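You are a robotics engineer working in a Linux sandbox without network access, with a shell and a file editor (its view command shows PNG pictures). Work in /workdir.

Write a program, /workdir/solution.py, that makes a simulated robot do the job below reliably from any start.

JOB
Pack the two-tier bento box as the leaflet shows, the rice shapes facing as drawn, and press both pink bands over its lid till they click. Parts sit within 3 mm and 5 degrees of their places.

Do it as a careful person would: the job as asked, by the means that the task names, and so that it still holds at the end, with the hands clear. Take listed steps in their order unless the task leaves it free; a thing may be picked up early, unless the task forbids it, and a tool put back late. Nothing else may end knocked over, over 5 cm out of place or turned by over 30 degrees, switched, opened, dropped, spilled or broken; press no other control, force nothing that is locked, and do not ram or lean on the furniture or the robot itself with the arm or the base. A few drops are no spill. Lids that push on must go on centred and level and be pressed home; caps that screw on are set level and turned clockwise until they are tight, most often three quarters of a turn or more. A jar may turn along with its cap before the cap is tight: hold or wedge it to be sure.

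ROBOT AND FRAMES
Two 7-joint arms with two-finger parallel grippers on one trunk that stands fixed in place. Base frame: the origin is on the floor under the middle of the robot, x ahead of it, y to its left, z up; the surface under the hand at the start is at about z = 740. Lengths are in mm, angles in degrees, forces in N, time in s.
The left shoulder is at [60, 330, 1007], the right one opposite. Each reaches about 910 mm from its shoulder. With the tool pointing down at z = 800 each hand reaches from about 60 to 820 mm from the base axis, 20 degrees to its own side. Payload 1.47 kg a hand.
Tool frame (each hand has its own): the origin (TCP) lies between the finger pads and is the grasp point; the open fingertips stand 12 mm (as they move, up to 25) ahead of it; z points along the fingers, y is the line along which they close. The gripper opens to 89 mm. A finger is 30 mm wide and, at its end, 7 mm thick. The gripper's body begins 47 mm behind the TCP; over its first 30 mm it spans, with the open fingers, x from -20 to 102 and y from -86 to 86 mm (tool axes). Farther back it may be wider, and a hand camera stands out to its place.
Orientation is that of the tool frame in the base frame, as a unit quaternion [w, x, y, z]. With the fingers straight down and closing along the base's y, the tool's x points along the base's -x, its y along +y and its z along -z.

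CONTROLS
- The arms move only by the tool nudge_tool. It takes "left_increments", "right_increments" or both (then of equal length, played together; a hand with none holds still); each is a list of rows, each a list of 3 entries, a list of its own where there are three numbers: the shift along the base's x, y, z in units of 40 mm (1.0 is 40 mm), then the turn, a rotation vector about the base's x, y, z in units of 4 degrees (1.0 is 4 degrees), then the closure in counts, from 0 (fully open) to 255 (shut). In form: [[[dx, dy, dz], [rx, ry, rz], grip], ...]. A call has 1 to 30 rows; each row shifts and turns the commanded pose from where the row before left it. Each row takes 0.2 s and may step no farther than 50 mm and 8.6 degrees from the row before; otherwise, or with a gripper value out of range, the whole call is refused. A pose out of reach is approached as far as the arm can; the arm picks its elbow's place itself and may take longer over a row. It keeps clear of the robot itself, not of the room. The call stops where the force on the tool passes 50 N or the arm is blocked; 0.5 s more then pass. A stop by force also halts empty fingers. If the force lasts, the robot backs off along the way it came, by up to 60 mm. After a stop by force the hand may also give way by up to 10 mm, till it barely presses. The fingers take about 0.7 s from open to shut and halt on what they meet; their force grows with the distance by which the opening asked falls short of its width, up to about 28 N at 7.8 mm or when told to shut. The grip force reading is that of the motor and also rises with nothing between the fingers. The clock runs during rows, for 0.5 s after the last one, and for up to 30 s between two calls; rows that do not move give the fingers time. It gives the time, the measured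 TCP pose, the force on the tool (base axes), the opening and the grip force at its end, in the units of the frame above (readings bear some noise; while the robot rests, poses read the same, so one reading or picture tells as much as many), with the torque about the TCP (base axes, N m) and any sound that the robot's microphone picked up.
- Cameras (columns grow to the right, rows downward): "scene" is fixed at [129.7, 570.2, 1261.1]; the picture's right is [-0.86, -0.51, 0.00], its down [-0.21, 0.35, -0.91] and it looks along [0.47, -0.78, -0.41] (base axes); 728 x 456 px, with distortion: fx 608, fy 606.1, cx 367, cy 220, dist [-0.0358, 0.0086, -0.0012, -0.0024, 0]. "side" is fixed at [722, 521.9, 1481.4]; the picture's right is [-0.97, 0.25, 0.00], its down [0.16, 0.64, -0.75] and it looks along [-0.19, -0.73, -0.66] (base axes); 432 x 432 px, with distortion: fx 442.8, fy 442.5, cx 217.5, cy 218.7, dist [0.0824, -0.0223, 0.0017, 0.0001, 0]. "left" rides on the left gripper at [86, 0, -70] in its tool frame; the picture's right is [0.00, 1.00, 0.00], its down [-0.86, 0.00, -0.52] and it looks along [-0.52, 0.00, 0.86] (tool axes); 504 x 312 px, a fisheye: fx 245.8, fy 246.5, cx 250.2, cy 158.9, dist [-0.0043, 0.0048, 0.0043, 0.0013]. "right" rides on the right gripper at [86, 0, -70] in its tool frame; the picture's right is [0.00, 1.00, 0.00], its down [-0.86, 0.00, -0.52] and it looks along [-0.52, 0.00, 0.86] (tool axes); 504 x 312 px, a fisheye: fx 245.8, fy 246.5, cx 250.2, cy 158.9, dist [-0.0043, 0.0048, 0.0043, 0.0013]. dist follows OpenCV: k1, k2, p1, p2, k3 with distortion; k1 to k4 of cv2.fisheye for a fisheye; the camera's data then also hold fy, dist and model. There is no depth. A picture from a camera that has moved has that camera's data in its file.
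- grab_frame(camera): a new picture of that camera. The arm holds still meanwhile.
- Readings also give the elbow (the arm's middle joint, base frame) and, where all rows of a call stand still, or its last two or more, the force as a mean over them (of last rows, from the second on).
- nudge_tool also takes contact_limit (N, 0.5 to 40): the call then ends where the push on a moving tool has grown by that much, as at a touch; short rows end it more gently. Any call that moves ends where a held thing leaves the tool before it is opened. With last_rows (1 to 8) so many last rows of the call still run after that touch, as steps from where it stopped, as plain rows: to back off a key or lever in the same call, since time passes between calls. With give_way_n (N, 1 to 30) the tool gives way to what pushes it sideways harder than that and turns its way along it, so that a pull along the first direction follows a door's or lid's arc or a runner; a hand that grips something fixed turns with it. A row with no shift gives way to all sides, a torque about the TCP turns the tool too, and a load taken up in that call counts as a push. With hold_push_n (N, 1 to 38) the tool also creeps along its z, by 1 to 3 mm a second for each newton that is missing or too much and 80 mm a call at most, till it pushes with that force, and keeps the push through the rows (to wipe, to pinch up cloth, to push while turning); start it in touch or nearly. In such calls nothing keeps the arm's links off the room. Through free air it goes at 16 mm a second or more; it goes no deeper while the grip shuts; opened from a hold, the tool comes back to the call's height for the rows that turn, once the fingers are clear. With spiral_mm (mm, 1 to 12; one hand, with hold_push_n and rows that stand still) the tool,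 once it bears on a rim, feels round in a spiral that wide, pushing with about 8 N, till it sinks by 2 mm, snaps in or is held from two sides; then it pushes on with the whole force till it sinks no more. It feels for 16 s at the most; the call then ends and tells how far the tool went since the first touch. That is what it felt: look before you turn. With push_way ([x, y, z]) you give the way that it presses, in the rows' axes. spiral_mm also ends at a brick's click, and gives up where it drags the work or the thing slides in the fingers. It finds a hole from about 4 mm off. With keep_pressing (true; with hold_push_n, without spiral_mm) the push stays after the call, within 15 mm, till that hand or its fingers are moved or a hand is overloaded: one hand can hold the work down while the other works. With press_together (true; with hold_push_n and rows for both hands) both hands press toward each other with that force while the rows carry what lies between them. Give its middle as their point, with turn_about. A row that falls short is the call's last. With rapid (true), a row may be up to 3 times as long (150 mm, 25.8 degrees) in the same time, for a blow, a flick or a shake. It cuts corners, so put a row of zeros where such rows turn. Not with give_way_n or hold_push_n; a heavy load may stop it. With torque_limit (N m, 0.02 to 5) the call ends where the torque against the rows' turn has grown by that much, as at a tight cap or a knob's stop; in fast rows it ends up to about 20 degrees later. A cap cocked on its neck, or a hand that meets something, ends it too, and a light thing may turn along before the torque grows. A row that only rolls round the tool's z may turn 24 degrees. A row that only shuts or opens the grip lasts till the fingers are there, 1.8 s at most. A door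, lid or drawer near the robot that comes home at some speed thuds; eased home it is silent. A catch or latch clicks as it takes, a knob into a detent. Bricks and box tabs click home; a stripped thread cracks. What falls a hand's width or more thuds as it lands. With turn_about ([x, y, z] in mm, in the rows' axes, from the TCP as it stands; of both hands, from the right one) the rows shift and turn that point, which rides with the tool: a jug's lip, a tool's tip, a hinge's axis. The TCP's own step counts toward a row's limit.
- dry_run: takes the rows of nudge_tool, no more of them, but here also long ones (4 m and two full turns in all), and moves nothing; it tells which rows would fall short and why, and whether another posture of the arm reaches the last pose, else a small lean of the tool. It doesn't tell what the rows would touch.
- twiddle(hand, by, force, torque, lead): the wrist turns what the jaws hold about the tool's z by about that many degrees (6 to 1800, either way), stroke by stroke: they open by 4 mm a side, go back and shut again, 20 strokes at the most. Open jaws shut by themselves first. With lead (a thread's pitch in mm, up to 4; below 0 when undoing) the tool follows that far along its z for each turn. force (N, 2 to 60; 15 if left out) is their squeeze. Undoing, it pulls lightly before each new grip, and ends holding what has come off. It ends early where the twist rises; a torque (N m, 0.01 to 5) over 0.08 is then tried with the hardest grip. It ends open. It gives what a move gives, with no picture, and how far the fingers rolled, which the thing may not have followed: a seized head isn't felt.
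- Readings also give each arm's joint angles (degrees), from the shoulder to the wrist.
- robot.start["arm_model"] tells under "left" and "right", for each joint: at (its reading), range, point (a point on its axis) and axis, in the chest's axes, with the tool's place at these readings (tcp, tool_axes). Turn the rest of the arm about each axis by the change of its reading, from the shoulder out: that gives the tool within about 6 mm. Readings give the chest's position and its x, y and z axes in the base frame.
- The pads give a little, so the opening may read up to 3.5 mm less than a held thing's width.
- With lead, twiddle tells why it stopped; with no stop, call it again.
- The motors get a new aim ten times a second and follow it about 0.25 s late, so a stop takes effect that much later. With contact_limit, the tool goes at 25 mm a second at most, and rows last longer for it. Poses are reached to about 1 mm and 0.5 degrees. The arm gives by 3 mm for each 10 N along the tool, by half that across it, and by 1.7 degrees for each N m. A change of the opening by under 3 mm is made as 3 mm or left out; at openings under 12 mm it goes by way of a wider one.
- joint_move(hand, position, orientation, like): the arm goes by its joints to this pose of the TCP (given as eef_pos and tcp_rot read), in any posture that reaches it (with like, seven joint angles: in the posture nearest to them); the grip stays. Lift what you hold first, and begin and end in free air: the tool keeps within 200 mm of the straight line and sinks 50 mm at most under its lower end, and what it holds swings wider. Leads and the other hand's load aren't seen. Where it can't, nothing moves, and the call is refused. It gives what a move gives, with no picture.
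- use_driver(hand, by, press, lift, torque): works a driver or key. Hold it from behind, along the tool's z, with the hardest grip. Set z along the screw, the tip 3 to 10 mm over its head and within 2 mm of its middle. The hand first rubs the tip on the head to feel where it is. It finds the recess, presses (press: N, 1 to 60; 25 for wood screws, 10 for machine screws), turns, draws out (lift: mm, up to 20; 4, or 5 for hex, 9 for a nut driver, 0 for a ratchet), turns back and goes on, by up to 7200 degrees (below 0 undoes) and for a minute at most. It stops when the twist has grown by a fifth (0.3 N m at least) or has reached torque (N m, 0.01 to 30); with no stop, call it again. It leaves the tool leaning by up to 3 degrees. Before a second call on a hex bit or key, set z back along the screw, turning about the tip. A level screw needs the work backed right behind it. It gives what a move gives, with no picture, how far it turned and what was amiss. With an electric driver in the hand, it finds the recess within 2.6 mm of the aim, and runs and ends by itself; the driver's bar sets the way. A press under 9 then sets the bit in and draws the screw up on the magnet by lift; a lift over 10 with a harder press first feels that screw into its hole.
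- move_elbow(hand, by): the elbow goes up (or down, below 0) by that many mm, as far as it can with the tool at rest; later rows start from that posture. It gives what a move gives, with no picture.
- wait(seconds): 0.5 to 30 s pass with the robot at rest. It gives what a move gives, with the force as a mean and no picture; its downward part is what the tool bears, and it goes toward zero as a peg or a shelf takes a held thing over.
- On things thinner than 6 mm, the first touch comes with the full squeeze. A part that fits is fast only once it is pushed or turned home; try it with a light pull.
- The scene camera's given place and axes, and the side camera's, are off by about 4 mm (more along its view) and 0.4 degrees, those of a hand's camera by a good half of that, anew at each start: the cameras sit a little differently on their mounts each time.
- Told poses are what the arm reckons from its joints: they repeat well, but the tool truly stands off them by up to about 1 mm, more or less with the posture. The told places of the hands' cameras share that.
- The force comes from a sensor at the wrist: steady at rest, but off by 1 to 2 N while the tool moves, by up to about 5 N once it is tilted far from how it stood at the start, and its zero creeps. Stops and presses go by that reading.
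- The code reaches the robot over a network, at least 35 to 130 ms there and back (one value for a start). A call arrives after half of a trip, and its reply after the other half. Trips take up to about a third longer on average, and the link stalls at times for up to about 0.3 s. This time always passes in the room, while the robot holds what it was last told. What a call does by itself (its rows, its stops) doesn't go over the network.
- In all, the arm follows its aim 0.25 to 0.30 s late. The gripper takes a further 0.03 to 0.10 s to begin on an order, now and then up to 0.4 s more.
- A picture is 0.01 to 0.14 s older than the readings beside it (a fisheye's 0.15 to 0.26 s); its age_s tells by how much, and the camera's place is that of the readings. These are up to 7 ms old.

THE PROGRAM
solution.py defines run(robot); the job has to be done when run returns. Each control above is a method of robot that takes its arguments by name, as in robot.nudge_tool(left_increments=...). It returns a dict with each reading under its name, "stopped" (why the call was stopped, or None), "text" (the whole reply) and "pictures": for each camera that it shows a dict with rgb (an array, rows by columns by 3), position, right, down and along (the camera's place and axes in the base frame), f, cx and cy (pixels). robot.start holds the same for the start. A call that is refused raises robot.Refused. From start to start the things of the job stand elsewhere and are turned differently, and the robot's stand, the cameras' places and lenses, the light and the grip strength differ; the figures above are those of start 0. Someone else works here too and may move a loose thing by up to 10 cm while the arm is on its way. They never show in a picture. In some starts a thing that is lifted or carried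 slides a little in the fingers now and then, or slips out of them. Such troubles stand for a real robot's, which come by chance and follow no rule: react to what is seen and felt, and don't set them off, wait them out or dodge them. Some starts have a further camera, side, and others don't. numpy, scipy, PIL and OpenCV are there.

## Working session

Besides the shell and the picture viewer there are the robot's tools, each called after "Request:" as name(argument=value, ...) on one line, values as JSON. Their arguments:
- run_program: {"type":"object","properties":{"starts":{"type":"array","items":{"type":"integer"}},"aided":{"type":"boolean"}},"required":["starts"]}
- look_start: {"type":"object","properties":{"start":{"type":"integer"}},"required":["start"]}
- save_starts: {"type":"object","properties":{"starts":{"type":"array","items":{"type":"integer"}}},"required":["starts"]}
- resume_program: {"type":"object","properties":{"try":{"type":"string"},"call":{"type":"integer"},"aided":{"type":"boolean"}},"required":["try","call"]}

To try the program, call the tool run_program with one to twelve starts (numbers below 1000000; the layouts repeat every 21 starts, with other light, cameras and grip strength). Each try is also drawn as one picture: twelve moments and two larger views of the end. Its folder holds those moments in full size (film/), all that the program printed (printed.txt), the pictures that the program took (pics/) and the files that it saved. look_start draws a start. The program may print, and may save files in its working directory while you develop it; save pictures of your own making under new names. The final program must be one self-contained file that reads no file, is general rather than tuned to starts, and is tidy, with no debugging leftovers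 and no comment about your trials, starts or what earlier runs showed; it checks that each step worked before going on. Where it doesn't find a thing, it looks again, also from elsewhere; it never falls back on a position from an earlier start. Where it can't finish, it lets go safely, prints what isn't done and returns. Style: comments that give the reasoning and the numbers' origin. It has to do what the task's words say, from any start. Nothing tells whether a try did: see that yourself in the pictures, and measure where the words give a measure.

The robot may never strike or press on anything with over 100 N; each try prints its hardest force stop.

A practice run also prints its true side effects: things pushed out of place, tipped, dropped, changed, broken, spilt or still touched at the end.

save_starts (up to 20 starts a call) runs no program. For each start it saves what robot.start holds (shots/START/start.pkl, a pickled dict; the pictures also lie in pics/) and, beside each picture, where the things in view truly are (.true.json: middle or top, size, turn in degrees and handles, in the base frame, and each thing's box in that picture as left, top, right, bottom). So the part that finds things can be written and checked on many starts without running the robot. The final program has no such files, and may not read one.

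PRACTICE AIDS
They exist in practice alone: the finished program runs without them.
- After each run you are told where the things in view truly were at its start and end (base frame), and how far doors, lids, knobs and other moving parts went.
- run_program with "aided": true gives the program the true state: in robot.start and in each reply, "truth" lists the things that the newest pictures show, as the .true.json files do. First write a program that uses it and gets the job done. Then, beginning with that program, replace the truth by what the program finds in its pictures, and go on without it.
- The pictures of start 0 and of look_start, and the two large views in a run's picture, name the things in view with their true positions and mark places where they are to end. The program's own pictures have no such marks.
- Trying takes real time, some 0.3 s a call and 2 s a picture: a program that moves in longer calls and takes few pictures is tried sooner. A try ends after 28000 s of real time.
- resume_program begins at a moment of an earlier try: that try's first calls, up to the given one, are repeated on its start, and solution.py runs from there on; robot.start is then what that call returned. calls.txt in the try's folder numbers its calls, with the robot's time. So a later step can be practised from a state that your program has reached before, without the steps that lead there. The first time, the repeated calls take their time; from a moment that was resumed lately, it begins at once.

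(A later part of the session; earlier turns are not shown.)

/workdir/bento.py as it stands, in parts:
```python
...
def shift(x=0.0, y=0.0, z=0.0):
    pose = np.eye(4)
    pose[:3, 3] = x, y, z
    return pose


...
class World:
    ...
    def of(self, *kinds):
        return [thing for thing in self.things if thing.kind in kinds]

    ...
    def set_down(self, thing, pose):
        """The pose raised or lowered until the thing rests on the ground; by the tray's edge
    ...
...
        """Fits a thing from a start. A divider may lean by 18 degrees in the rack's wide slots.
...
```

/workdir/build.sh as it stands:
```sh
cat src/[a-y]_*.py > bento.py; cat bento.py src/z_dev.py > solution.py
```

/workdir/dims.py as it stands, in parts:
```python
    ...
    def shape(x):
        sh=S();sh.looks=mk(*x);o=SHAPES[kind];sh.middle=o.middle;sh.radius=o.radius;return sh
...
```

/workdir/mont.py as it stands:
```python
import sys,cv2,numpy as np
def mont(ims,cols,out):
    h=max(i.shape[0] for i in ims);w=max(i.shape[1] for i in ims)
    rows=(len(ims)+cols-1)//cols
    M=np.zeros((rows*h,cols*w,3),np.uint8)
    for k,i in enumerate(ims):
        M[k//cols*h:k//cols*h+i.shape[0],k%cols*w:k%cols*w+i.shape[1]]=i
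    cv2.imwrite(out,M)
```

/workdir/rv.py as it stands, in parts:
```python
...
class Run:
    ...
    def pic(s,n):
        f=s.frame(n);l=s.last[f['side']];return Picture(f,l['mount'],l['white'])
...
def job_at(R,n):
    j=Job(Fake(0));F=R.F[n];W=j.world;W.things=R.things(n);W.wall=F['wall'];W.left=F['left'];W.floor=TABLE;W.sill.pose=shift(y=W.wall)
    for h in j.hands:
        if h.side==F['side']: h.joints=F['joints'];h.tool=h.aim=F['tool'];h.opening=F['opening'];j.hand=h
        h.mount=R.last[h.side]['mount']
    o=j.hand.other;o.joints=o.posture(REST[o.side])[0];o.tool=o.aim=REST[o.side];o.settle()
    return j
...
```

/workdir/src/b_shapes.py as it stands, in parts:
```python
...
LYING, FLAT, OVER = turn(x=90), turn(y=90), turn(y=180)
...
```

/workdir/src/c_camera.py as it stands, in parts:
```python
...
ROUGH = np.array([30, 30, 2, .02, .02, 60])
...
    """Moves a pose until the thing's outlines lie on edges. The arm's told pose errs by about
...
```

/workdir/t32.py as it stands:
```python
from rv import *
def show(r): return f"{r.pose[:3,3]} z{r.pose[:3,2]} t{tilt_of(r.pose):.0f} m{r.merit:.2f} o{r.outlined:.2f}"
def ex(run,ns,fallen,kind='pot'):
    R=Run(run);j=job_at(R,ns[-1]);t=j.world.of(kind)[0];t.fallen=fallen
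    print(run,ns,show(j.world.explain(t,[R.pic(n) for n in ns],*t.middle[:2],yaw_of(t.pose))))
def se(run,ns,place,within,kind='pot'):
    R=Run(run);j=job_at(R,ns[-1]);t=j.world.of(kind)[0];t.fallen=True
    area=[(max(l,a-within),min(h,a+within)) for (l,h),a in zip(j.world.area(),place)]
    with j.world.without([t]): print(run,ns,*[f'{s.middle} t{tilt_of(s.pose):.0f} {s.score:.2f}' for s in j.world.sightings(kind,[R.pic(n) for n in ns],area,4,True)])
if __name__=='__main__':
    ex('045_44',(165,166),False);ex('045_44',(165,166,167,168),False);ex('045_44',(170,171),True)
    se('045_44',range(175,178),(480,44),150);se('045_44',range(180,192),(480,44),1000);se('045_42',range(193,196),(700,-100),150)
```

```bash
cd /workdir && cat src/c_camera.py
```

```text
# ------------------------------------------------------------------------------------- pictures

# Colours after white balance, as angle and length of (log R/G, log B/G) and as brightness:
# (hue, its spread, least and most length, least and most brightness), read off the parts.
COLOURS = {
    'red': (-3, 11, .40, 9, 20, 999),
    'tomato': (-8, 9, .60, 9, 50, 999),
    'orange': (-27, 14, .58, 9, 30, 999),
    'brown': (-25, 19, -1, .85, -99, 999),
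    'yellow': (-78, 18, .55, 9, 40, 999),
    'green': (-128, 32, .25, 9, 15, 999),
    'blue': (122, 30, .50, 9, 30, 999),
    'slate': (130, 40, .08, .50, 25, 200),
    'pink': (19, 15, .17, 9, 50, 999),
    'rose': (12, 13, .17, .9, 40, 999),
    'white': (0, 999, -1, .24, 80, 999),
    'rim': (-29, 14, .30, 9, 70, 999),
    # Glare may turn a divider's top white.
    'light': (0, 999, -1, 9, 80, 999),
    # The black lid mirrors the lamps, so it may be of any brightness.
    'lacquer': (0, 999, -1, .11, -99, 999),
    'sauce': (-20, 60, -1, 9, -99, 999),
}
# The camera's nominal place on the gripper; the columns are the picture's right, down and along.
MOUNT = shift(86, 0, -70) @ turn(y=-31.16) @ turn(z=90)
# Edges of one open finger that show against anything (tool frame), and how many points on each.
FINGER_EDGES = [((-10.99, 44.83, 11.74), (9.01, 44.74, 11.63), 20),
                ((-13.92, 44.43, 7.01), (-13.43, 44.20, -17.97), 24),
                ((16.35, 51.18, 9.12), (16.87, 50.85, 1.16), 10),
                ((10.75, 56.38, -7.17), (11.45, 55.89, -19.17), 14),
                ((15.08, 50.00, 11.35), (15.04, 47.80, 11.36), 5)]


def fisheye(lens, points):
    """Pixels of points in the camera's own frame."""
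    across = np.maximum(np.hypot(points[..., 0], points[..., 1]), 1e-9)
    angle = np.arctan2(across, points[..., 2])
    square, k = angle * angle, lens['dist']
    scale = angle * (1 + square * (k[0] + square * (k[1] + square * (k[2] + square * k[3])))) / across
    return np.stack([lens['f'] * scale * points[..., 0] + lens['cx'],
                     lens['fy'] * scale * points[..., 1] + lens['cy']], -1)


def sample(image, pixels):
    pixels = pixels.astype(np.float32)
    return cv2.remap(image, pixels[..., 0], pixels[..., 1], cv2.INTER_LINEAR)


def surroundings(image):
    """The median of the 100 px round each pixel, for values up to 255."""
    return cv2.resize(cv2.medianBlur(np.minimum(image[::4, ::4], 255).astype(np.uint8), 25), image.shape[::-1])


def peak(rows, index):
    """Where the parabola through each row's entry and its two neighbours peaks."""
    index = np.clip(index, 1, rows.shape[1] - 2)
    a, b, c = (rows[np.arange(len(rows)), index + i] for i in (-1, 0, 1))
    return index + np.clip((a - c) / (2 * np.minimum(a - 2 * b + c, -1e-6)), -1, 1)


def find_mount(frames):
    """The camera's true place on the gripper, from where the open fingers show. In the mean of
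    many frames the room blurs away and the dark fingers stay sharp."""
    grey = np.mean([frame['rgb'].mean(2) for frame in frames], 0)
    edges = [(np.linspace(a, b, n) * (1, s, 1), s) for s in (-1, 1) for a, b, n in FINGER_EDGES]
    points = np.vstack([p for p, _ in edges])
    along = np.vstack([np.gradient(p, axis=0) for p, _ in edges])
    middles = np.vstack([np.tile((5, 47 * s, -5), (len(p), 1)) for p, s in edges])

    def mount(error):
        return MOUNT @ shift(*error[:3]) @ turn(*-error[3:])

    def pixels(error, which=points):
        return fisheye(frames[0], carry(inverse(mount(error)), which))

    error = np.zeros(6)
    for reach in (14, 6, 3, 2):
        at = pixels(error)
        normal = unit(pixels(error, points + along) - at)[:, ::-1] * (-1, 1)
        normal *= np.sign(((at - pixels(error, middles)) * normal).sum(1))[:, None]
        steps = np.arange(-reach - 1, reach + 1.1, .25)
        line = at[:, None] + normal[:, None] * steps[:, None]
        profile = ndimage.map_coordinates(grey, [line[..., 1], line[..., 0]])
        rise = profile[:, 6:] - profile[:, :-6]
        seen = at + normal * (steps[3] + .25 * peak(rise, rise.argmax(1)))[:, None]
        # Mounts are off by about 2.5 mm and 0.25 degrees; edges are good to 0.6 px.
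        error = least_squares(lambda e: np.r_[((pixels(e) - seen) * normal).sum(1),
                                              .6 * e[:3] / 2.5, .6 * e[3:] / .25],
                              error, loss='soft_l1', f_scale=.5).x
    return mount(error)


def find_white(frames):
    """Gains that make paper and plaster neutral. They are the pale things that stand behind the
    parts; glare on the wood would mislead."""
    behind = np.mgrid[900:1400:15, -700:600:15, TABLE:TABLE + 1].reshape(3, -1).T
    pale = []
    for frame in frames:
        pixels = fisheye(frame, carry(inverse(frame['tool'] @ MOUNT), behind))
        inside = (np.abs(pixels - (250, 100)) < (215, 92)).all(1)
        pale.append(frame['rgb'][tuple(pixels[inside, ::-1].astype(int).T)] + 1.0)
    pale = np.vstack(pale)
    pale = pale[(pale.min(1) > .7 * pale.max(1)) & (pale.max(1) < 250) & (pale.min(1) > 100)]
    return np.median(pale.mean(1, keepdims=True) / pale, 0) if len(pale) > 30 else np.ones(3)


class View:
    """What a hand's camera has before it, with the tool at a pose and the jaws at an opening."""

    def __init__(self, lens, tool, opening, mount):
        self.lens, self.tool = lens, tool
        self.eye, self.to_camera = (tool @ mount)[:3, 3], inverse(tool @ mount)
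        # The lens lights a circle of 265 px; the fingers and the gripper's body hide the rest.
        self.clear = np.zeros(lens['rgb'].shape[:2], np.uint8)
        cv2.circle(self.clear, (round(lens['cx']), round(lens['cy'])), 255, 1, -1)
        self.clear[:2] = self.clear[292:] = self.clear[:, :3] = self.clear[:, -3:] = 0
        for box in box_corners(hand_boxes(round(opening))[:8]):
            self.paint(self.clear, carry(tool, box), 0, 2)

    def pixels(self, points):
        return fisheye(self.lens, carry(self.to_camera, points))

    def outline(self, corners, step):
        """Points a step apart on a convex piece's outline, with their outward normals."""
        rays = corners - self.eye
        ahead = unit(unit(rays).mean(0))
        right = unit(np.cross(ahead, (.31, .89, .33)))
        flat = rays @ np.array([right, np.cross(ahead, right)]).T / np.maximum(rays @ ahead, 1)[:, None]
        loop = corners[cv2.convexHull(flat.astype(np.float32), returnPoints=False)[:, 0]]
        sides = np.roll(loop, -1, 0) - loop
        # Lengths as they show: a side that runs along the ray gets no points.
        lengths = np.linalg.norm(np.cross(sides, unit(loop - self.eye)), axis=1) + 1e-9
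        ends = np.cumsum(lengths)
        at = np.arange(min(step, ends[-1]) / 2, ends[-1], step)
        side = np.searchsorted(ends, at)
        points = loop[side] + sides[side] * (1 - (ends[side] - at) / lengths[side])[:, None]
        return points, unit(np.cross(sides[side], points - self.eye))

    def paint(self, mask, corners, value, grow):
        points, _ = self.outline(corners, 3)
        if carry(self.to_camera, points)[:, 2].max() > 0:
            polygon = [np.round(self.pixels(points)).astype(np.int32)]
            cv2.fillPoly(mask, polygon, value)
            cv2.polylines(mask, polygon, True, value, 2 * grow)

    def shows(self, points):
        pixels = np.round(self.pixels(points)).astype(int)
        rows, columns = self.clear.shape
        return self.clear[np.clip(pixels[..., 1], 0, rows - 1), np.clip(pixels[..., 0], 0, columns - 1)] > 0


class Picture(View):
    """A hand camera's frame, to which the tool's pose and opening of that moment were added."""

    def __init__(self, frame, mount, white):
        super().__init__(frame, frame['tool'], frame['opening'], mount)
        self.rgb = (frame['rgb'] * white).astype(np.float32)
        smooth = cv2.GaussianBlur(self.rgb, (0, 0), .7)
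        logs = np.log(smooth + 8)
        a, b = logs[..., 0] - logs[..., 1], logs[..., 2] - logs[..., 1]
        self.hue, self.vivid, self.bright = np.degrees(np.arctan2(b, a)), np.hypot(a, b), smooth.max(2)
        self.shares = {}

    def unlike_wood(self, brown):
        """The meatball has the wood's hue, but it is speckled, and by 0.1 to 0.3 more vivid than
        the wood round it, which stays under 0.4."""
        vivid = np.where(brown, np.minimum(self.vivid, .4), 0)
        around = np.maximum(surroundings(255 * vivid) / 255, np.median(vivid[brown]) if brown.any() else 0)
        grey = np.log(self.rgb.sum(2) + 24)
        speckle = np.abs(cv2.GaussianBlur(grey, (0, 0), 1) - cv2.GaussianBlur(grey, (0, 0), 2.5))
        speckle = cv2.GaussianBlur(np.minimum(speckle, .08), (0, 0), 1.5)
        return np.sqrt(ramp(cv2.GaussianBlur(self.vivid, (0, 0), 1) - around, 0, .15) * ramp(speckle, .005, .04))

    def share(self, colour):
        """How much each pixel is of that colour, 0 to 1."""
        if colour not in self.shares:
            hue, spread, dull, vivid, dark, bright = COLOURS[colour]
            if colour in ('tomato', 'orange'):
                # Where they are brightly lit, these turn toward yellow.
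                glow = 10 * ramp(self.bright, 140, 200)
                hue, spread = hue - glow, spread + glow
            share = ramp(np.abs(wrap(self.hue - hue)), 1.3 * spread, .7 * spread)
            share *= ramp(self.vivid, dull - .05, dull + .05) * ramp(self.vivid, vivid + .05, vivid - .05)
            share *= ramp(self.bright, dark - 12, dark + 12) * ramp(self.bright, bright + 12, bright - 12)
            if colour == 'brown':
                share *= self.unlike_wood(share > .5)
            if colour == 'sauce':
                # It shows at most 0.7 of the brightness of what it stands on.
                share *= ramp(self.bright / (surroundings(self.bright) + 1.0), .92, .72)
            if colour == 'white':
                # Glare makes the wood and the tray pale too, but seldom quite as pale.
                share *= ramp(self.vivid, .35, .07) * (1 - self.share('slate') * ramp(self.bright, 175, 145))
            self.shares[colour] = share.astype(np.float32)
        return self.shares[colour]


def hidden(points, eye, things, grow=.5):
    """Which points have one of the things between them and the eye."""
    result = np.zeros(len(points), bool)
    for thing in things:
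        to_thing = inverse(thing.pose)
        start = carry(to_thing, points)[:, None]
        way = carry(to_thing, eye) - start
        way = np.where(np.abs(way) < 1e-6, 1e-6, way)
        low = (thing.shape.bounds[:, 0] - grow - start) / way
        high = (thing.shape.bounds[:, 1] + grow - start) / way
        enter, leave = np.minimum(low, high).max(2), np.maximum(low, high).min(2)
        result |= ((np.maximum(enter, .01) < leave) & (enter < 1)).any(1)
    return result


# ------------------------------------------------------------------------------------- fitting

# How far a fit may stray from its start: x, y, z, then the turns about them.
STANDING = np.array([30, 30, .02, .02, .02, 60])
ROUGH = np.array([30, 30, 2, .02, .02, 60])
FREE = np.array([30, 30, 10, 25, 25, 60])
NEARLY_STANDING = np.array([30, 30, .7, .02, .02, 60])
# How far edges are looked for in each round of a fit, in px.
NARROW, WIDE = (6, 4, 2.5, 2, 2), (8, 5, 3, 2, 2)
# Brightness counts half as much as colour, since shadows and glare make edges too.
EDGE_WEIGHTS = (np.eye(3) - .5 / 3).astype(np.float32)
# Where a stronger edge lies close by (a highlight on the box's black rim, the other side of a
# cup's rim or of a divider's top), only this change of red, green and blue counts.
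EDGE_CHANGES = {'red': (-1, .5, .5), 'rim': (-.5, -1, 0), 'light': (.5, -1.2, 0)}


def visible_outline(thing, pose, picture, others):
    """For each colour the points of a thing's outline that a picture shows, with normals."""
    for slot in thing.filled_slots:
        yield from visible_outline(Thing('divider top', None), pose @ shift(*slot), picture, others)
    others = [other for other in others if other is not thing]
    pieces = [(colour, carry(pose, piece)) for colour, piece in thing.shape.looks]
    step = np.clip(thing.shape.radius / 12, 2, 8)
    outlines = [picture.outline(piece, step) for _, piece in pieces]
    depths = [np.linalg.norm(piece.mean(0) - picture.eye) for _, piece in pieces]
    for i, ((colour, _), (points, normals)) in enumerate(zip(pieces, outlines)):
        keep = picture.shows(points + 2 * normals) & picture.shows(points)
        if not keep.any():
            continue
        keep &= ~hidden(points, picture.eye, others)
        probes = picture.pixels(points + normals)
        for j, (loop, _) in enumerate(outlines):
            # A piece in front of another colour keeps its outline there.
            if j != i and (pieces[j][0] == colour or depths[j] < depths[i]):
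                polygon = picture.pixels(loop).astype(np.float32)
                keep &= [cv2.pointPolygonTest(polygon, tuple(p), False) < 0 for p in probes.tolist()]
        if keep.any():
            yield colour, points[keep], normals[keep]


def find_edges(picture, colour, points, normals, reach):
    """Looks across an outline, up to reach px, for the step from a colour to anything else.
    Returns the offsets in px, px per mm, and from 0 to 1: how sharp each step is, how well its
    colours fit, and the colour's step at the outline itself."""
    at = picture.pixels(points)
    across = picture.pixels(points + normals) - at
    scale = np.linalg.norm(across, axis=1)
    steps = np.arange(-reach - 6, reach + 6.1, .5)
    line = at[:, None] + unit(across)[:, None] * steps[:, None]
    rise = ndimage.gaussian_filter1d(sample(picture.rgb, line), 1.4, axis=1, order=1)
    if colour in EDGE_CHANGES:
        rise = np.maximum(rise @ EDGE_CHANGES[colour], 0)
    else:
        rise = np.linalg.norm(rise @ EDGE_WEIGHTS, axis=2)
    rise, steps = 2 * rise[:, 12:-12], steps[12:-12]
    share = ndimage.uniform_filter1d(sample(picture.share(colour), line), 5, axis=1)
    # Colours are compared 2 px to either side; the meatball's speckle takes 5 px to fade.
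    apart = 10 if colour == 'brown' else 4
    inside, outside = (share[:, 12 + way:12 + way + len(steps)] for way in (-4, apart))
    contrast = .15 + .25 * inside + .6 * np.maximum(inside - outside, 0)
    crest = rise >= ndimage.maximum_filter1d(rise, 3, axis=1)
    crest[:, [0, -1]] = False
    merit = crest * np.sqrt(rise) * contrast * np.exp(-.5 * (steps / reach) ** 2)
    best, rows = merit.argmax(1), np.arange(len(at))
    return (steps[0] + .5 * peak(rise, best), scale, crest[rows, best] * ramp(rise[rows, best], 1, 9),
            contrast[rows, best], (inside - outside)[:, len(steps) // 2])


class Fit:
    """edges: the share of the outline that lies on an edge of the thing's colour. weakest: the
    same for the sides that fit worst; a box that was moved lengthwise still has its long sides on
    edges. contrast: how much more of the colour shows just inside the outline than just outside.
    outlined: the share on any sharp edge, which stays under 0.3 by chance and still tells where
    glare washes the colour out. strain: how far the pictures disagree, in units of their errors.
    count: how many points of the outline were in view."""

    def __init__(self, pose, edges=0.0, weakest=0.0, contrast=0.0, outlined=0.0, strain=0.0, count=0):
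        self.pose, self.edges, self.weakest, self.outlined = pose, edges, weakest, outlined
        self.merit = max(contrast * edges ** .5, .6 * (outlined - .28), 0) / (1 + strain ** 2 / 10)
        self.all_round, self.support = weakest > .45 * edges, self.merit * count


def fit(thing, start, pictures, others, freedom, reaches=NARROW, anchor=None):
    """Moves a pose until the thing's outlines lie on edges. The arm's told pose errs by about
    0.5 mm and 0.3 degrees, so the thing may show a little aside in each picture. It may not in
    the anchor picture: the pose then holds for the tool as it stood for that one."""
    # A cup is modelled as solid, but a ball shows in it.
    harmless = ('leaflets', 'tray') + ('cup',) * (thing.kind in BALLS)
    others = [o for o in others if o.kind not in harmless and distance(o.pose, start) < o.shape.radius + 220]
    slack = [.01 if p is anchor else .5 + .005 * np.linalg.norm(p.eye - start[:3, 3]) for p in pictures]
    prior = np.diag(np.r_[freedom, np.repeat(slack, 3)] ** -2.0)
    pose, moved = start, np.zeros(len(prior))
    for reach in reaches:
        middle, rows = carry(pose, thing.shape.middle), []
        for i, picture in enumerate(pictures):
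            aside = slice(6 + 3 * i, 9 + 3 * i)
            for colour, points, normals in visible_outline(thing, shift(*moved[aside]) @ pose, picture, others):
                offset, scale, sharp, apt, contrast = find_edges(picture, colour, points, normals, reach)
                slope = np.zeros((len(points), len(moved)))
                slope[:, :3] = slope[:, aside] = normals
                slope[:, 3:6] = np.radians(np.cross(points - middle, normals))
                rows.append(np.c_[offset, sharp, apt, contrast, scale, slope * scale[:, None]])
        if not rows:
            return Fit(pose)
        rows = np.vstack(rows)
        (offset, sharp, apt, contrast, scale), slope, step = rows.T[:5], rows[:, 5:], np.zeros(len(moved))
        for spread in np.array([1, .6, .35, .25]) * reach:
            # Neighbouring points share their errors, so each counts as good to 2 px only.
            weight = sharp * apt / (1 + ((offset - slope @ step) / spread) ** 2) / 4
            step = np.linalg.solve(slope.T * weight @ slope + prior, slope.T * weight @ offset - prior @ moved)
        moved += step
        pose = shift(*step[:3]) @ about(middle, turn(*step[3:6])) @ pose
    if not thing.shape.repeat:
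        pose = pose @ turn(z=-yaw_of(inverse(start) @ pose))
    on_edge = sharp * np.exp(-.5 * ((offset - slope @ step) / np.maximum(.7, .5 * scale)) ** 2)
    facing = (unit(slope[:, :2]) @ turn(z=yaw_of(pose))[:2, :2]) ** 4
    weakest = (apt * on_edge @ facing / (facing.sum(0) + 1)).min()
    strain = np.linalg.norm(moved[6:] / np.repeat(slack, 3)) / len(pictures) ** .5
    contrast, outlined = np.sum([contrast, on_edge], 1) / (len(rows) + 10)
    return Fit(pose, (apt * on_edge).mean(), weakest, contrast, outlined, strain, len(rows))


def shades(picture, points):
    """Brightness at points, on a log scale. The food's patterns are clearest in green."""
    return np.log(sample(picture.rgb, picture.pixels(points))[..., 1] + 8)


def mottle(picture, pose, finest, coarsest):
    """How much the brightness varies, over lengths in a range, on a disc of 9 mm round a pose."""
    grid = np.stack(np.mgrid[-9:9.1:.5, -9:9.1:.5, :1], -1)[:, :, 0]
    sharp, blurred = (cv2.GaussianBlur(shades(picture, carry(pose, grid)), (0, 0), 2 * length)
                      for length in (finest, coarsest))
    return (sharp - blurred)[np.linalg.norm(grid, axis=2) < 9].std()


def roughness(picture, pose):
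    """Fine mottle against coarse mottle, which does not hang on the light."""
    return mottle(picture, pose, .2, .6) / mottle(picture, pose, 1.2, 3)


def rings(picture, pose):
    """How much more the brightness changes outward from a pose than round it."""
    radii, angles = np.mgrid[3:11:.5, 0:2 * np.pi:.1]
    outward = np.stack([np.cos(angles), np.sin(angles), 0 * angles], -1)
    across, along = (np.subtract(*(shades(picture, carry(pose, radii[..., None] * outward + step * way))
                                   for step in (.6, -.6))).std() for way in (outward, np.cross(UP, outward)))
    return across / along


def ball_in_cup(thing, picture):
    """The pose of a ball in its cup, seen from above, or None. Cup and ball are of much the same
    colour, but an empty cup is plain (a mottle of up to 0.1, a ball's 0.2 and more), and the ball's edge
    mirrors the cup's rim as a thin bright ring."""
    middle = thing.pose @ shift(z=13)
    if mottle(picture, middle, .4, 5) < .145:
        return None
    angles, centres = np.radians(np.arange(0, 360, 6)), np.mgrid[-5.5:5.6:.25, -5.5:5.6:.25, :1].reshape(3, -1).T
    circle = np.c_[np.cos(angles), np.sin(angles), 0 * angles]
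    inner, ring, outer = (shades(picture, carry(middle, centres[:, None] + (thing.shape.radius + more) * circle))
                          for more in (-1, .2, 1.4))
    ridge = (np.clip(ring - inner, -.3, .3) + np.clip(ring - outer, -.3, .3)).mean(1)
    return thing.pose @ shift(*centres[ridge.argmax()])


def uncertainty(thing, view, others):
    """By how many mm a fit of a standing thing may err in a view. Points are good to 1.5 px each,
    but the thing's height and all its edges may also be off together, by 0.7 mm."""
    known = np.diag(np.array([4, 4, .7, 4, .7]) ** -2.0)
    for _, points, normals in visible_outline(thing, thing.pose, view, others):
        lever = np.cross(points - thing.middle, normals)[:, 2] / 70
        scale = view.lens['f'] / np.linalg.norm(points - view.eye, axis=1) / 1.5
        rows = np.c_[normals, lever, np.ones(len(points))] * scale[:, None]
        known = known + rows.T @ rows
    return np.sqrt(np.diag(inverse(known))[[0, 1, 3]].sum())
```

```bash
cd /workdir && cat src/d_world.py
```

```text
# ------------------------------------------------------------------------------ finding things

CELL = 2.0
# In this order, so that what is large and plain is known before what could be mistaken for it.
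KIT = (['tray'], ['box', 'tier'], ['lid'], ['band'] * 2, ['divider'] * 4, ['roll'] * 2, ['pot'], ['heart'] * 2,
       ['triangle', 'fish cake'], ['cup'] * 2, ['tomato'], ['meatball'])
# Kinds of much the same colour.
ALIKE = (['box', 'tier', 'lid', 'tomato'], ['band', 'heart'], ['triangle', 'fish cake'], ['roll', 'rack'],
         ['cup', 'meatball'])


def cells(x_range, y_range):
    return np.stack(np.meshgrid(np.arange(*x_range, CELL), np.arange(*y_range, CELL), indexing='ij'), -1)


def section(grid, heights, pictures, image_of, known=()):
    """The mean of what the pictures show at a layer of points, and its weight. Inside a part all
    pictures agree on its colour. Pixels that show known things are left out."""
    points = np.dstack([grid, np.broadcast_to(heights, grid.shape[:2])]).astype(np.float32)
    total = weight = np.zeros(grid.shape[:2])
    for picture in pictures:
        mask = picture.clear.copy()
        for thing in known:
            floor = thing.kind in ('box', 'tier', 'tray')
            for piece in thing.shape.solids[floor:5]:
                picture.paint(mask, carry(thing.pose, piece), 0, 2)
        pixels = picture.pixels(points)
        steep = sample(mask, pixels) * unit(points - picture.eye)[..., 2] ** 2
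        total, weight = total + steep * sample(image_of(picture), pixels), weight + steep
    return total / (weight + 1e-6), ramp(weight, 0, 1)


def stencils(shape, pose):
    """A turned shape's section from above, and a ring round it."""
    size = int(np.hypot(shape.radius, shape.height / 2) / CELL) + 8
    inside = np.zeros((2 * size + 1, 2 * size + 1), np.uint8)
    for colour, piece in shape.looks:
        if colour == shape.looks[0][0] and (piece[:, 2].max() >= shape.section or tilt_of(pose) > 50):
            corners = (carry(pose, piece - shape.middle)[:, 1::-1] / CELL + size) * 16
            cv2.fillConvexPoly(inside, cv2.convexHull(np.round(corners).astype(np.int32)), 1, shift=4)
    away = ndimage.distance_transform_edt(1 - inside) * CELL
    return inside.astype(np.float32), ((away > 4) & (away < 13)).astype(np.float32)


def spots(shape, grid, share, weight, count, side=None):
    """The best places and turns in a section for a shape that stands, or lies on a side:
    (contrast, x, y, yaw)."""
    yaws = np.arange(0, (shape.repeat or 1) if side is None else 360, min(30, 400 / shape.radius))
    both, contrasts = np.dstack([share * weight, weight]).astype(np.float32), []
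    for yaw in yaws:
        inside, ring = (cv2.filter2D(both, -1, s / s.sum(), borderType=cv2.BORDER_CONSTANT)
                        for s in stencils(shape, turn(z=yaw) if side is None else turn(z=yaw) @ side))
        contrasts.append(inside[..., 0] / (.7 * inside[..., 1] + .3) - ring[..., 0] / (ring[..., 1] + .05))
    contrast = np.max(contrasts, 0)
    i, j = np.nonzero((contrast >= ndimage.maximum_filter(contrast, 11)) & (contrast > .04))
    return [(contrast[i[k], j[k]], *grid[i[k], j[k]], yaws[np.argmax([c[i[k], j[k]] for c in contrasts])])
            for k in np.argsort(-contrast[i, j])[:count]]


def step_in(profile, width):
    """The index at which a profile rises most."""
    return np.argmax(np.convolve(np.pad(profile, width, 'edge'), np.repeat([1, -1], width), 'valid'))


def warmth(picture):
    """Wood is much redder than it is blue, wall and paper are not."""
    return ramp(np.log((picture.rgb[..., 0] + 8) / (picture.rgb[..., 2] + 8)), .05, .35).astype(np.float32)


def credit(result):
    """A thing is taken to lean or to lie only if that fits clearly better."""
    return (result.merit * result.outlined) ** .5 * np.interp(tilt_of(result.pose), (0, 18, 50), (1, .95, .9))


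def sides(thing):
    """The sides that a thing may lie on. Food may have tumbled before the job began."""
    if not thing.fallen:
        return list(thing.shape.sides) * (thing.kind in FOOD)
    return list(thing.shape.sides) + [OVER] * (thing.kind in ('cup', 'pot'))


def nearest(pictures, point, count):
    pictures = [picture for picture in pictures if picture.shows(point)]
    return sorted(pictures, key=lambda picture: np.linalg.norm(picture.eye - point))[:count]


class World:
    def __init__(self):
        self.reset()

    def reset(self):
        # Until the table has been surveyed, the hands keep well over it and well off the wall.
        self.wall, self.floor, self.left = -460.0, TABLE + 140, -np.inf
        self.things, self.sill = [Thing('leaflets', shift(850, -600, TABLE))], Thing('sill', shift(y=self.wall))

    def of(self, *kinds):
        return [thing for thing in self.things if thing.kind in kinds]

    @contextmanager
    def without(self, things):
        everything, self.things = self.things, [thing for thing in self.things if thing not in things]
        try:
            yield
        finally:
            self.things = everything

    def area(self):
        """Where things are searched for. Once the kit is known, that is wherever a part may roll."""
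        return ((225, 990), (self.wall, self.left)) if self.floor == TABLE else ((270, 990), (self.wall, 330))

    def mark_left(self):
        """Wherever parts of the kit stand, the hands have to go."""
        self.left = max([self.left] + [thing.skin[2][1] + 12 for thing in self.things[1:]])

    def between(self, point):
        """The things that might hide a point, without the one that it lies in."""
        return [thing for thing in self.things if 20 < np.linalg.norm(thing.middle - point) < 200]

    def ground(self, xy, without=None):
        """The height of what a thing would stand on there."""
        xy = np.asarray(xy, float)[..., :2]
        height = np.full(xy.shape[:-1], TABLE)
        for thing in self.of('tray', 'rack', 'box', 'tier'):
            if thing is not without:
                floor = thing.shape.bounds[0, 1]
                inside = (np.abs((xy - thing.pose[:2, 3]) @ thing.pose[:2, :2]) < floor[:2]).all(-1)
                height = np.where(inside, np.maximum(height, thing.pose[2, 3] + floor[2]), height)
        return height

    def perch(self, thing, points):
        """By how much a thing's points have to be raised to lie on top of all that is under them."""
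        low, high = points[:, :2].min(0) - 3, points[:, :2].max(0) + 3
        tops = np.full(((high - low) // 3 + 1).astype(int), TABLE)
        for other in self.things:
            under, first, last = other.skin
            if other is not thing and (first[:2] < high).all() and (last[:2] > low).all():
                under = under[((under[:, :2] > low) & (under[:, :2] < high)).all(1)]
                np.maximum.at(tops, tuple(((under[:, :2] - low) // 3).astype(int).T), under[:, 2])
        return (tops[tuple(((points[:, :2] - low) // 3).astype(int).T)] - points[:, 2]).max()

    def leaflet_gap(self, x, y, z):
        front, right = self.things[0].pose[:2, 3]
        return np.maximum(.866 * (front - x) + .5 * (z - TABLE), np.maximum(right - y, z - 1005))

    def room_gap(self, points):
        """How far points stay from the table, the wall and its window sill, the leaflets' plane
        and the robot's trunk."""
        x, y, z = np.moveaxis(points, -1, 0)
        _, low, high = self.sill.skin
        sill = np.linalg.norm(points - np.clip(points, low, high), axis=-1)
        sill, leaflets = np.where(sill > 0, sill, -10), self.leaflet_gap(x, y, z)
        trunk = np.hypot(np.maximum(x - 20, 0), np.maximum(np.abs(y) - 150, 0)) - 90
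        # The nearest of the other people's things have a low foot, and their handle in its middle.
        foreign = np.maximum(self.left + 14 * (z > TABLE + 30) - y, z - TABLE - 115)
        return np.minimum.reduce([z - self.floor, y - self.wall, sill, leaflets, foreign,
                                  np.where(z < 1150, trunk, np.inf)])

    def gap(self, pose, boxes, ignore, limit):
        """How far boxes at a pose stay from the room and the things, up to a limit."""
        corners = carry(pose, box_corners(boxes))
        gap = min(limit, self.room_gap(corners).min())
        low, high = corners.min(1) - limit, corners.max(1) + limit
        for thing in self.things + [self.sill]:
            points, first, last = thing.skin
            near = ((low < last) & (high > first)).all(1)
            if thing not in ignore and near.any():
                points = points[((points > low[near].min(0)) & (points < high[near].max(0))).all(1)]
                points = carry(inverse(pose), points)[:, None]
                outside = np.maximum(boxes[near, 0] - points, points - boxes[near, 1])
                gaps = np.linalg.norm(np.maximum(outside, 0), axis=2) + np.minimum(outside.max(2), 0)
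                gap = gaps.min(initial=gap)
        return gap

    def find_wall(self, pictures):
        """The wall on the right stands 17 mm behind the edge of the wood."""
        grid = cells((330, 800), (-720, -380))
        wood, weight = section(grid, TABLE, pictures, warmth)
        wood = (wood * weight).sum(0) / (weight.sum(0) + 1)
        self.wall = grid[0, step_in(np.maximum.accumulate(wood), 6), 1] - CELL / 2 - 17
        self.sill.pose = shift(y=self.wall)

    def find_leaflets(self, pictures):
        grid = cells((800, 980), (self.wall + 37, self.wall + 577))
        paper, _ = section(grid, TABLE + 3, pictures, lambda picture: np.log(picture.rgb[..., 2] + 8))
        front = step_in(np.median(paper[:, 100:], 1), 3)
        # Its end is the first rise that lasts for 60 mm: pale food is shorter, and farther on
        # the tier may hide a piece of it.
        foot = ndimage.grey_opening(np.median(paper[front:front + 5], 0), 30)
        right = step_in(np.maximum.accumulate(foot), 6)
        self.things[0].pose = shift(*grid[front, right] - CELL, TABLE)

    def find_left(self, pictures):
        """Left of the kit stand other people's things, gaily coloured and up to 110 mm high."""
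        grid = cells((450, 830), (self.left, self.left + 200))
        gay, weight = section(grid, TABLE + 8, pictures, lambda picture: np.maximum.reduce(
            [picture.share(colour) for colour in ('green', 'yellow', 'pink', 'blue')]), self.things)
        self.left = grid[0, (ndimage.uniform_filter(gay * weight, 5) > .5).any(0).argmax(), 1]

    def add_rack(self, pictures):
        """The dividers stand in a row in a rack, 8 mm over the table."""
        dividers = self.of('divider')
        middle = np.mean([divider.pose[:2, 3] for divider in dividers], 0)
        self.things.append(Thing('rack', shift(*middle, TABLE) @ turn(z=yaw_of(dividers[0].pose))))
        for divider in dividers:
            divider.pose = self.explain(divider, pictures, *divider.pose[:2, 3], yaw_of(divider.pose)).pose

    def clear_places(self, thing, near, rotation):
        """Three places on the table with room round them for a thing: (x, y, cost)."""
        grid = np.mgrid[300:741:20, self.wall + 140:self.left - 90:20].reshape(2, -1).T
        others = cKDTree(np.vstack([other.skin[0][::5, :2] for other in self.things if other is not thing]))
        outline = carry(rotation, thing.shape.skin[::len(thing.shape.skin) // 60])[:, :2]
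        room = others.query(grid[:, None] + outline, distance_upper_bound=100)[0].min(1)
        # Fingers need 65 mm round a part; a band is so tall that it would meet the knuckles too.
        wanted = 95 if thing.kind == 'band' else 65
        cost, places = np.maximum(wanted - room, 0) / 8 + np.linalg.norm(grid - near, axis=1) / 80, []
        # Close under a shoulder the arm is folded up too tightly to lean the hand.
        cost += sum(np.maximum(320 - np.linalg.norm(grid - at[:2], axis=1), 0) for at in SHOULDER.values()) / 10
        for _ in range(3):
            places.append((*grid[cost.argmin()], cost.min()))
            cost[np.linalg.norm(grid - places[-1][:2], axis=1) < 70] = np.inf
        return places

    def set_down(self, thing, pose):
        """The pose raised or lowered until the thing rests on the ground; by the tray's edge
        that may be either of two heights. What has fallen may also rest on other things."""
        low = carry(pose, thing.shape.corners)[:, 2].min()
        around = carry(pose, thing.shape.middle)[:2] + [(0, 0), (12, 0), (-12, 0), (0, 12), (0, -12)]
        rises = list(np.unique(self.ground(around, thing)) - low)
        # Astride the box, a band hangs 8 mm over the table.
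        if thing.fallen and thing.kind == 'band':
            rises.append(TABLE + 8 - low)
        if thing.fallen and (perch := self.perch(thing, carry(pose, thing.shape.skin))) not in rises:
            rises.append(perch)
        return [shift(z=rise) @ pose for rise in rises]

    def at_rest(self, thing, pose):
        """The pose into which a thing sinks when it is let go: onto the side that is lowest."""
        shape = thing.shape
        ways = itertools.product([np.eye(4), *shape.sides, OVER], shape.symmetries)
        side, symmetry = min(ways, key=lambda way: round(tilt_of(pose @ way[1] @ way[0].T)))
        level = turn(z=yaw_of(pose @ symmetry @ side.T)) @ side
        return self.set_down(thing, shift(*carry(pose, shape.middle)) @ level @ shift(*-shape.middle))[0]

    def refine(self, thing, start, pictures, anchor=None, reaches=NARROW):
        """Fits a thing from a start. A divider may lean by 18 degrees in the rack's wide slots.
        Food may lean from the table onto the tray's edge, so it is tried with a free tilt too; a
        small tilt is put down to the fit."""
        if thing.kind == 'divider' and tilt_of(start) < 50:
            top = shift(*carry(start, 25 * UP)) @ turn(z=yaw_of(start))
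            return max((fit(thing, pose, pictures, self.things, STANDING, reaches, anchor) for lean in (0, -18, 18)
                        for pose in self.set_down(thing, top @ turn(y=lean) @ shift(z=-25))), key=credit)
        if thing.kind not in FOOD or thing.kind in BALLS or tilt_of(start) > 50:
            return fit(thing, start, pictures, self.things, STANDING, reaches, anchor)
        free = fit(thing, start, pictures, self.things, FREE, reaches, anchor)
        upright = shift(*carry(free.pose, thing.shape.middle)) @ turn(z=yaw_of(free.pose))
        standing = max((fit(thing, pose, pictures, self.things, STANDING, reaches[1:], anchor)
                        for pose in self.set_down(thing, upright @ shift(*-thing.shape.middle))),
                       key=lambda result: result.merit)
        around, lowest = carry(free.pose, thing.shape.corners * 1.6), carry(free.pose, thing.shape.corners)[:, 2].min()
        propped = np.ptp(self.ground(around)) > 0 and abs(lowest - TABLE) < 4.5
        return free if propped and 8 < tilt_of(free.pose) < 45 and free.merit > 1.05 * standing.merit else standing

    def explain(self, thing, pictures, x, y, yaw):
        """The best fit for a thing at a spot: standing, lying or, if it fell among others, askew."""
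        shape = thing.shape
        standing = [turn(z=yaw + more) for more in range(0, shape.repeat * (thing.kind in FOOD) or 1, 40)]
        lying = [turn(z=yaw + more) @ side for more in range(0, 360, 30) for side in sides(thing)]
        pictures = nearest(pictures, np.array([x, y, TABLE + shape.section]), 8)

        def best(turns, count):
            rough = [fit(thing, start, pictures[:3], self.things, ROUGH, (9, 6, 3, 2)) for t in turns
                     for start in self.set_down(thing, shift(x, y) @ t @ shift(*-shape.middle))]
            return sorted(rough, key=lambda result: -result.merit)[:count]

        roughs = best(standing, 3) + best(lying, 1 + 2 * thing.fallen)
        starts = [start for rough in roughs for start in self.set_down(thing, rough.pose)]
        # The pot's gay cap leads the fit, and its dull body may lie on either side of that.
        if thing.kind == 'pot':
            starts += [self.at_rest(thing, start @ about(23 * UP, OVER)) for start in starts if tilt_of(start) > 50]
        level = max((self.refine(thing, start, pictures) for start in starts), key=credit)
        if not thing.fallen or self.gap(shift(z=12) @ level.pose, shape.bounds, (thing,), 10) >= 10:
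            return level
        askew = max((fit(thing, rough.pose, pictures, self.things, FREE, (12, 9, 9, 6, 4, 2.5, 2, 2))
                     for rough in roughs), key=lambda result: result.merit)
        return askew if askew.merit > 1.2 * level.merit else level

    def sightings(self, kind, pictures, area, count, fallen=False):
        """What looks like a thing of a kind in an area (x and y ranges) and is not known yet,
        the likeliest first. The leaflet's drawings of the parts seem to lie behind it."""
        shape, grid, places, found = SHAPES[kind], cells(*area), [], []
        floors = [self.ground(grid) if kind in FOOD or fallen and kind == 'divider' else TABLE]
        known = self.things
        if fallen:
            # It may lie on a rim or on the lid, or in front of things that are of another colour.
            floors += [TABLE + 45, TABLE + 90]
            known = [thing for thing in known if any({kind, thing.kind} <= set(alike) for alike in ALIKE + ([kind],))]
        # Food that lies looks much like food that stands; a divider or a band does not.
        for side, floor in itertools.product([None] + list(shape.sides[:fallen and kind not in FOOD]), floors):
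            heights = floor + (shape.section if side is None else np.ptp(carry(side, shape.corners)[:, 2]))
            share, weight = section(grid, heights, pictures, lambda p: p.share(shape.looks[0][0]), known)
            share *= self.leaflet_gap(*grid.transpose(2, 0, 1), heights) > 0
            places += spots(shape, grid, share, weight, count, side)
        places = sorted(places, reverse=True)[:count]
        for contrast, x, y, yaw in places:
            if contrast > .45 * places[0][0]:
                thing = Thing(kind, shift(x, y, TABLE))
                thing.fallen = fallen
                best = self.explain(thing, pictures, x, y, yaw)
                # Other people's things on the left include some that look much like food.
                thing.pose, thing.score = best.pose, best.merit * (.4 if kind in FOOD and y > self.left else 1)
                taken = any(np.linalg.norm(other.middle - thing.middle) < 16 and other.kind not in ('tray', 'rack')
                            and .75 < other.shape.radius / shape.radius < 1.33 for other in self.things)
                if thing.score > .04 and self.leaflet_gap(*thing.middle) > 0 and not taken:
                    found.append(thing)
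        return sorted(found, key=lambda thing: -thing.score)

    def search(self, kinds, pictures):
        """Kinds that share a colour are searched for together: the best sharing out of the spots wins."""
        options = {kind: [None] + self.sightings(kind, pictures, self.area(), len(kinds) + 3) for kind in set(kinds)}
        choices = ([thing for thing in choice if thing] for choice in itertools.product(*map(options.get, kinds)))
        return max((choice for choice in choices
                    if all(np.linalg.norm(a.middle - b.middle) > 22 for a, b in itertools.combinations(choice, 2))),
                   key=lambda choice: sum(thing.score for thing in choice))

    def search_again(self, thing, pictures, place, within):
        """The likeliest poses, round a place, of a thing that is no longer where it was."""
        area = [(max(low, min(at, high) - within), min(high, max(at, low) + within))
                for (low, high), at in zip(self.area(), place)]
        with self.without([thing]):
            return [sighting.pose for sighting in self.sightings(thing.kind, pictures, area, 4, thing.fallen)[:2]]
```

```bash
cd /workdir && cat t33.py; cat rv.py | head -60; OMP_NUM_THREADS=1 python t32.py
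```

```text
from t32 import *
ims=[]
for run,ns,xy in (('045_44',(170,171),(475,30)),('045_44',(175,176,177),(475,30)),('045_42',(193,194,195),(764,-62))):
    R=Run(run);j=job_at(R,ns[-1]);t=j.world.of('pot')[0];P=[R.pic(n) for n in ns]
    r=max((fit(t,shift(xy[0]+a,xy[1]+b,768)@OVER,P,[],STANDING,WIDE) for a in(-6,0,6) for b in(-6,0,6)),key=lambda r:r.outlined);print(show(r),r.edges);t.pose=r.pose
    for p in P[:2]:
        c=p.pixels(t.middle[None])[0];ims.append(zoom(p,[t],c,40,2.5))
mont(ims,6,'v/a.png')
# rv.py: pictures of a run of the real program
import sys,glob,pickle,cv2,numpy as np
from bento import *
from mont import mont
from off import draw,kind_of
np.set_printoptions(precision=1,suppress=True,linewidth=200)
class Run:
    def __init__(s,name):
        s.d=glob.glob(f'runs/{name}*')[0] if '_' not in name else f"runs/{name.split('_')[0]}_start{name.split('_')[1]}"
        s.F={f['n']:f for f in pickle.load(open(s.d+'/frames.pkl','rb'))}
        s.files=[f for f in sorted(glob.glob(s.d+'/pics/*.png'),key=lambda f:int(f.split('/')[-1].split('_')[0])) if '/000_' not in f]
        s.last={}
        for f in s.F.values(): s.last[f['side']]=f
    def frame(s,n): return dict(s.F[n],rgb=cv2.imread(s.files[n-1])[:,:,::-1].copy())
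    def pic(s,n):
        f=s.frame(n);l=s.last[f['side']];return Picture(f,l['mount'],l['white'])
    def things(s,n): return [Thing(k,p) for k,p in s.F[n]['things']]
    def truth(s,n):
        out=[]
        for t in s.F[n]['truth'] or []:
            k=kind_of(t['name'])
            if k is None: continue
            sh=SHAPES[k];th=Thing(k,shift(*t['centre'])@turn(z=t['yaw'])@shift(0,-4.1*(k=='triangle'),-sh.height/2));th.t=t;out.append(th)
        return out
def zoom(p,things,c,r=60,k=3,others=None,g=.8):
    M=np.array([[k,0,-(c[0]-r)*k],[0,k,-(c[1]-r)*k]],float)
    im=cv2.warpAffine(np.clip(p.rgb,0,255).astype(np.uint8)[:,:,::-1].copy(),M,(int(2*r*k),int(2*r*k)),flags=cv2.INTER_CUBIC)
    im=(255*(im/255.)**g).astype(np.uint8)
    for t in things:
        for _,pts,n in visible_outline(t,t.pose,p,[o for o in (others or things) if o is not t and o.kind not in('leaflets','tray')]):
            for u in p.pixels(pts)@M[:,:2].T+M[:,2]: cv2.circle(im,tuple(np.round(u).astype(int)),1,(255,255,0),-1)
    return im
class Fake:
    class Refused(Exception): pass
    def __init__(s,st): s.start=pickle.load(open(f'shots/{st}/start.pkl','rb'))
def job_at(R,n):
    j=Job(Fake(0));F=R.F[n];W=j.world;W.things=R.things(n);W.wall=F['wall'];W.left=F['left'];W.floor=TABLE;W.sill.pose=shift(y=W.wall)
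    for h in j.hands:
        if h.side==F['side']: h.joints=F['joints'];h.tool=h.aim=F['tool'];h.opening=F['opening'];j.hand=h
        h.mount=R.last[h.side]['mount']
    o=j.hand.other;o.joints=o.posture(REST[o.side])[0];o.tool=o.aim=REST[o.side];o.settle()
    return j
if __name__=='__main__':
    R=Run(sys.argv[1]);ims=[]
    k=float(sys.argv[2])
    for n in map(int,sys.argv[4:]):
        p=R.pic(n);im=draw(p,[t for t in R.things(n) if t.kind not in('leaflets','tray')],k if k>1 else 1)
        cv2.putText(im,str(n),(2,14),0,.5,(0,255,255),1);ims.append(im if k>=1 else cv2.resize(im,None,fx=k,fy=k,interpolation=cv2.INTER_AREA))
    mont(ims,int(sys.argv[3]),'v/a.png')
045_44 (165, 166) [ 737.7 -333.1  752.1] z[-0.1  1.   0.1] t82 m0.34 o0.51
045_44 (165, 166, 167, 168) [ 737.4 -333.   752.1] z[-0.1  1.   0.1] t82 m0.36 o0.54
045_44 (170, 171) [474.8  19.7 752.1] z[0.2 1.  0.1] t82 m0.06 o0.24
045_44 range(175, 178) [476.2  28.5 754. ] t82 0.12
045_44 range(180, 192) [540.3 -21.6 754. ] t82 0.07 [540.3 -21.6 754. ] t82 0.07 [540.3 -21.7 754. ] t82 0.07
045_42 range(193, 196) [764.4 -61.8 754. ] t82 0.11
```

```bash
cd /workdir && cat > t34.py <<'E'
from t32 import *
for run,ns,xy in (('045_44',(170,171),(477,33)),('045_44',(175,176,177),(476,28.5)),('045_42',(193,194,195),(764,-62))):
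    R=Run(run);j=job_at(R,ns[-1]);t=j.world.of('pot')[0];P=[R.pic(n) for n in ns];W=j.world;t.fallen=True
    print(t.middle)
    for d in ((0,0),(5,0),(0,5),(-5,0),(0,-5),(10,0),(0,10)):
        for s in W.set_down(t,shift(xy[0]+d[0],xy[1]+d[1])@OVER@shift(*-t.shape.middle)):
            r=fit(t,s,P,W.things,ROUGH,(9,6,3,2));print(d,s[2,3],show(r),'|',show(W.refine(t,W.set_down(t,r.pose)[0],P)))
E
OMP_NUM_THREADS=1 python t34.py
```

```text
[479.6  47.6 754. ]
(0, 0) 768.0 [476.6  33.6 767.9] z[-0.  0. -1.] t180 m0.27 o0.48 | [476.6  33.6 768. ] z[ 0.  0. -1.] t180 m0.26 o0.48
(5, 0) 768.0 [477.   33.5 767.7] z[-0.  0. -1.] t180 m0.26 o0.51 | [476.6  33.7 768. ] z[ 0.  0. -1.] t180 m0.27 o0.48
(0, 5) 768.0 [476.7  33.6 767.8] z[-0.  0. -1.] t180 m0.26 o0.48 | [476.6  33.7 768. ] z[ 0.  0. -1.] t180 m0.26 o0.48
(-5, 0) 768.0 [476.7  33.6 767.8] z[ 0.  0. -1.] t180 m0.27 o0.49 | [476.6  33.6 768. ] z[ 0.  0. -1.] t180 m0.26 o0.49
(0, -5) 768.0 [476.8  33.6 767.8] z[ 0.  0. -1.] t180 m0.26 o0.48 | [476.6  33.7 768. ] z[ 0.  0. -1.] t180 m0.26 o0.48
(10, 0) 768.0 [477.3  33.5 767.6] z[-0.  0. -1.] t180 m0.26 o0.51 | [476.6  33.6 768. ] z[-0.  0. -1.] t180 m0.26 o0.48
(0, 10) 768.0 [477.   34.1 767.9] z[ 0.  0. -1.] t180 m0.24 o0.46 | [476.6  33.7 768. ] z[ 0.  0. -1.] t180 m0.26 o0.48
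[479.6  47.6 754. ]
(0, 0) 768.0 [477.5  32.5 767. ] z[ 0.  0. -1.] t180 m0.37 o0.66 | [477.5  32.4 768. ] z[ 0.  0. -1.] t180 m0.36 o0.67
(5, 0) 768.0 [477.5  32.5 767. ] z[ 0.  0. -1.] t180 m0.37 o0.66 | [477.5  32.4 768. ] z[ 0.  0. -1.] t180 m0.36 o0.67
(0, 5) 768.0 [477.5  32.5 767. ] z[ 0.  0. -1.] t180 m0.37 o0.66 | [477.5  32.4 768. ] z[ 0.  0. -1.] t180 m0.36 o0.67
(-5, 0) 768.0 [477.5  32.5 767. ] z[ 0.  0. -1.] t180 m0.37 o0.66 | [477.5  32.4 768. ] z[ 0.  0. -1.] t180 m0.36 o0.67
(0, -5) 768.0 [477.5  32.5 767. ] z[ 0.  0. -1.] t180 m0.37 o0.66 | [477.5  32.4 768. ] z[ 0.  0. -1.] t180 m0.36 o0.67
(10, 0) 768.0 [477.6  32.5 767. ] z[ 0.  0. -1.] t180 m0.37 o0.66 | [477.5  32.4 768. ] z[ 0.  0. -1.] t180 m0.36 o0.67
(0, 10) 768.0 [477.5  32.5 767. ] z[ 0.  0. -1.] t180 m0.37 o0.66 | [477.5  32.4 768. ] z[ 0.  0. -1.] t180 m0.36 o0.67
[692.1 -90.8 758.2]
(0, 0) 768.0 [766.1 -62.2 767.4] z[ 0. -0. -1.] t180 m0.28 o0.62 | [766.  -62.3 768. ] z[ 0.  0. -1.] t180 m0.28 o0.63
(5, 0) 768.0 [766.2 -62.2 767.4] z[ 0.  0. -1.] t180 m0.28 o0.62 | [766.  -62.3 768. ] z[ 0.  0. -1.] t180 m0.28 o0.63
(0, 5) 768.0 [766.1 -62.1 767.4] z[ 0. -0. -1.] t180 m0.28 o0.62 | [766.  -62.3 768. ] z[ 0.  0. -1.] t180 m0.28 o0.63
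(-5, 0) 768.0 [766.1 -62.2 767.4] z[ 0. -0. -1.] t180 m0.28 o0.62 | [766.  -62.3 768. ] z[ 0. -0. -1.] t180 m0.28 o0.63
(0, -5) 768.0 [766.1 -62.2 767.4] z[ 0. -0. -1.] t180 m0.28 o0.62 | [766.  -62.4 768. ] z[ 0. -0. -1.] t180 m0.28 o0.63
(10, 0) 768.0 [766.2 -62.2 767.4] z[ 0.  0. -1.] t180 m0.28 o0.62 | [766.  -62.3 768. ] z[ 0. -0. -1.] t180 m0.28 o0.63
(0, 10) 768.0 [766.1 -62.2 767.4] z[ 0.  0. -1.] t180 m0.28 o0.62 | [766.  -62.4 768. ] z[ 0. -0. -1.] t180 m0.28 o0.63
```

```bash
cd /workdir && grep -n "def sides" -A6 bento.py; sh build.sh; OMP_NUM_THREADS=1 python t32.py
```

```text
733:def sides(thing):
734-    """The sides that a thing may lie on. Food may have tumbled before the job began."""
735-    if not thing.fallen:
736-        return list(thing.shape.sides) * (thing.kind in FOOD)
737-    return list(thing.shape.sides) + [OVER] * (thing.kind in ('cup', 'pot'))
738-
739-
045_44 (165, 166) [ 737.7 -333.1  752.1] z[-0.1  1.   0.1] t82 m0.34 o0.51
045_44 (165, 166, 167, 168) [ 737.4 -333.   752.1] z[-0.1  1.   0.1] t82 m0.36 o0.54
045_44 (170, 171) [474.8  19.7 752.1] z[0.2 1.  0.1] t82 m0.06 o0.24
045_44 range(175, 178) [476.2  28.5 754. ] t82 0.12
045_44 range(180, 192) [540.3 -21.6 754. ] t82 0.07 [540.3 -21.6 754. ] t82 0.07 [540.3 -21.7 754. ] t82 0.07
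045_42 range(193, 196) [764.4 -61.8 754. ] t82 0.11
```

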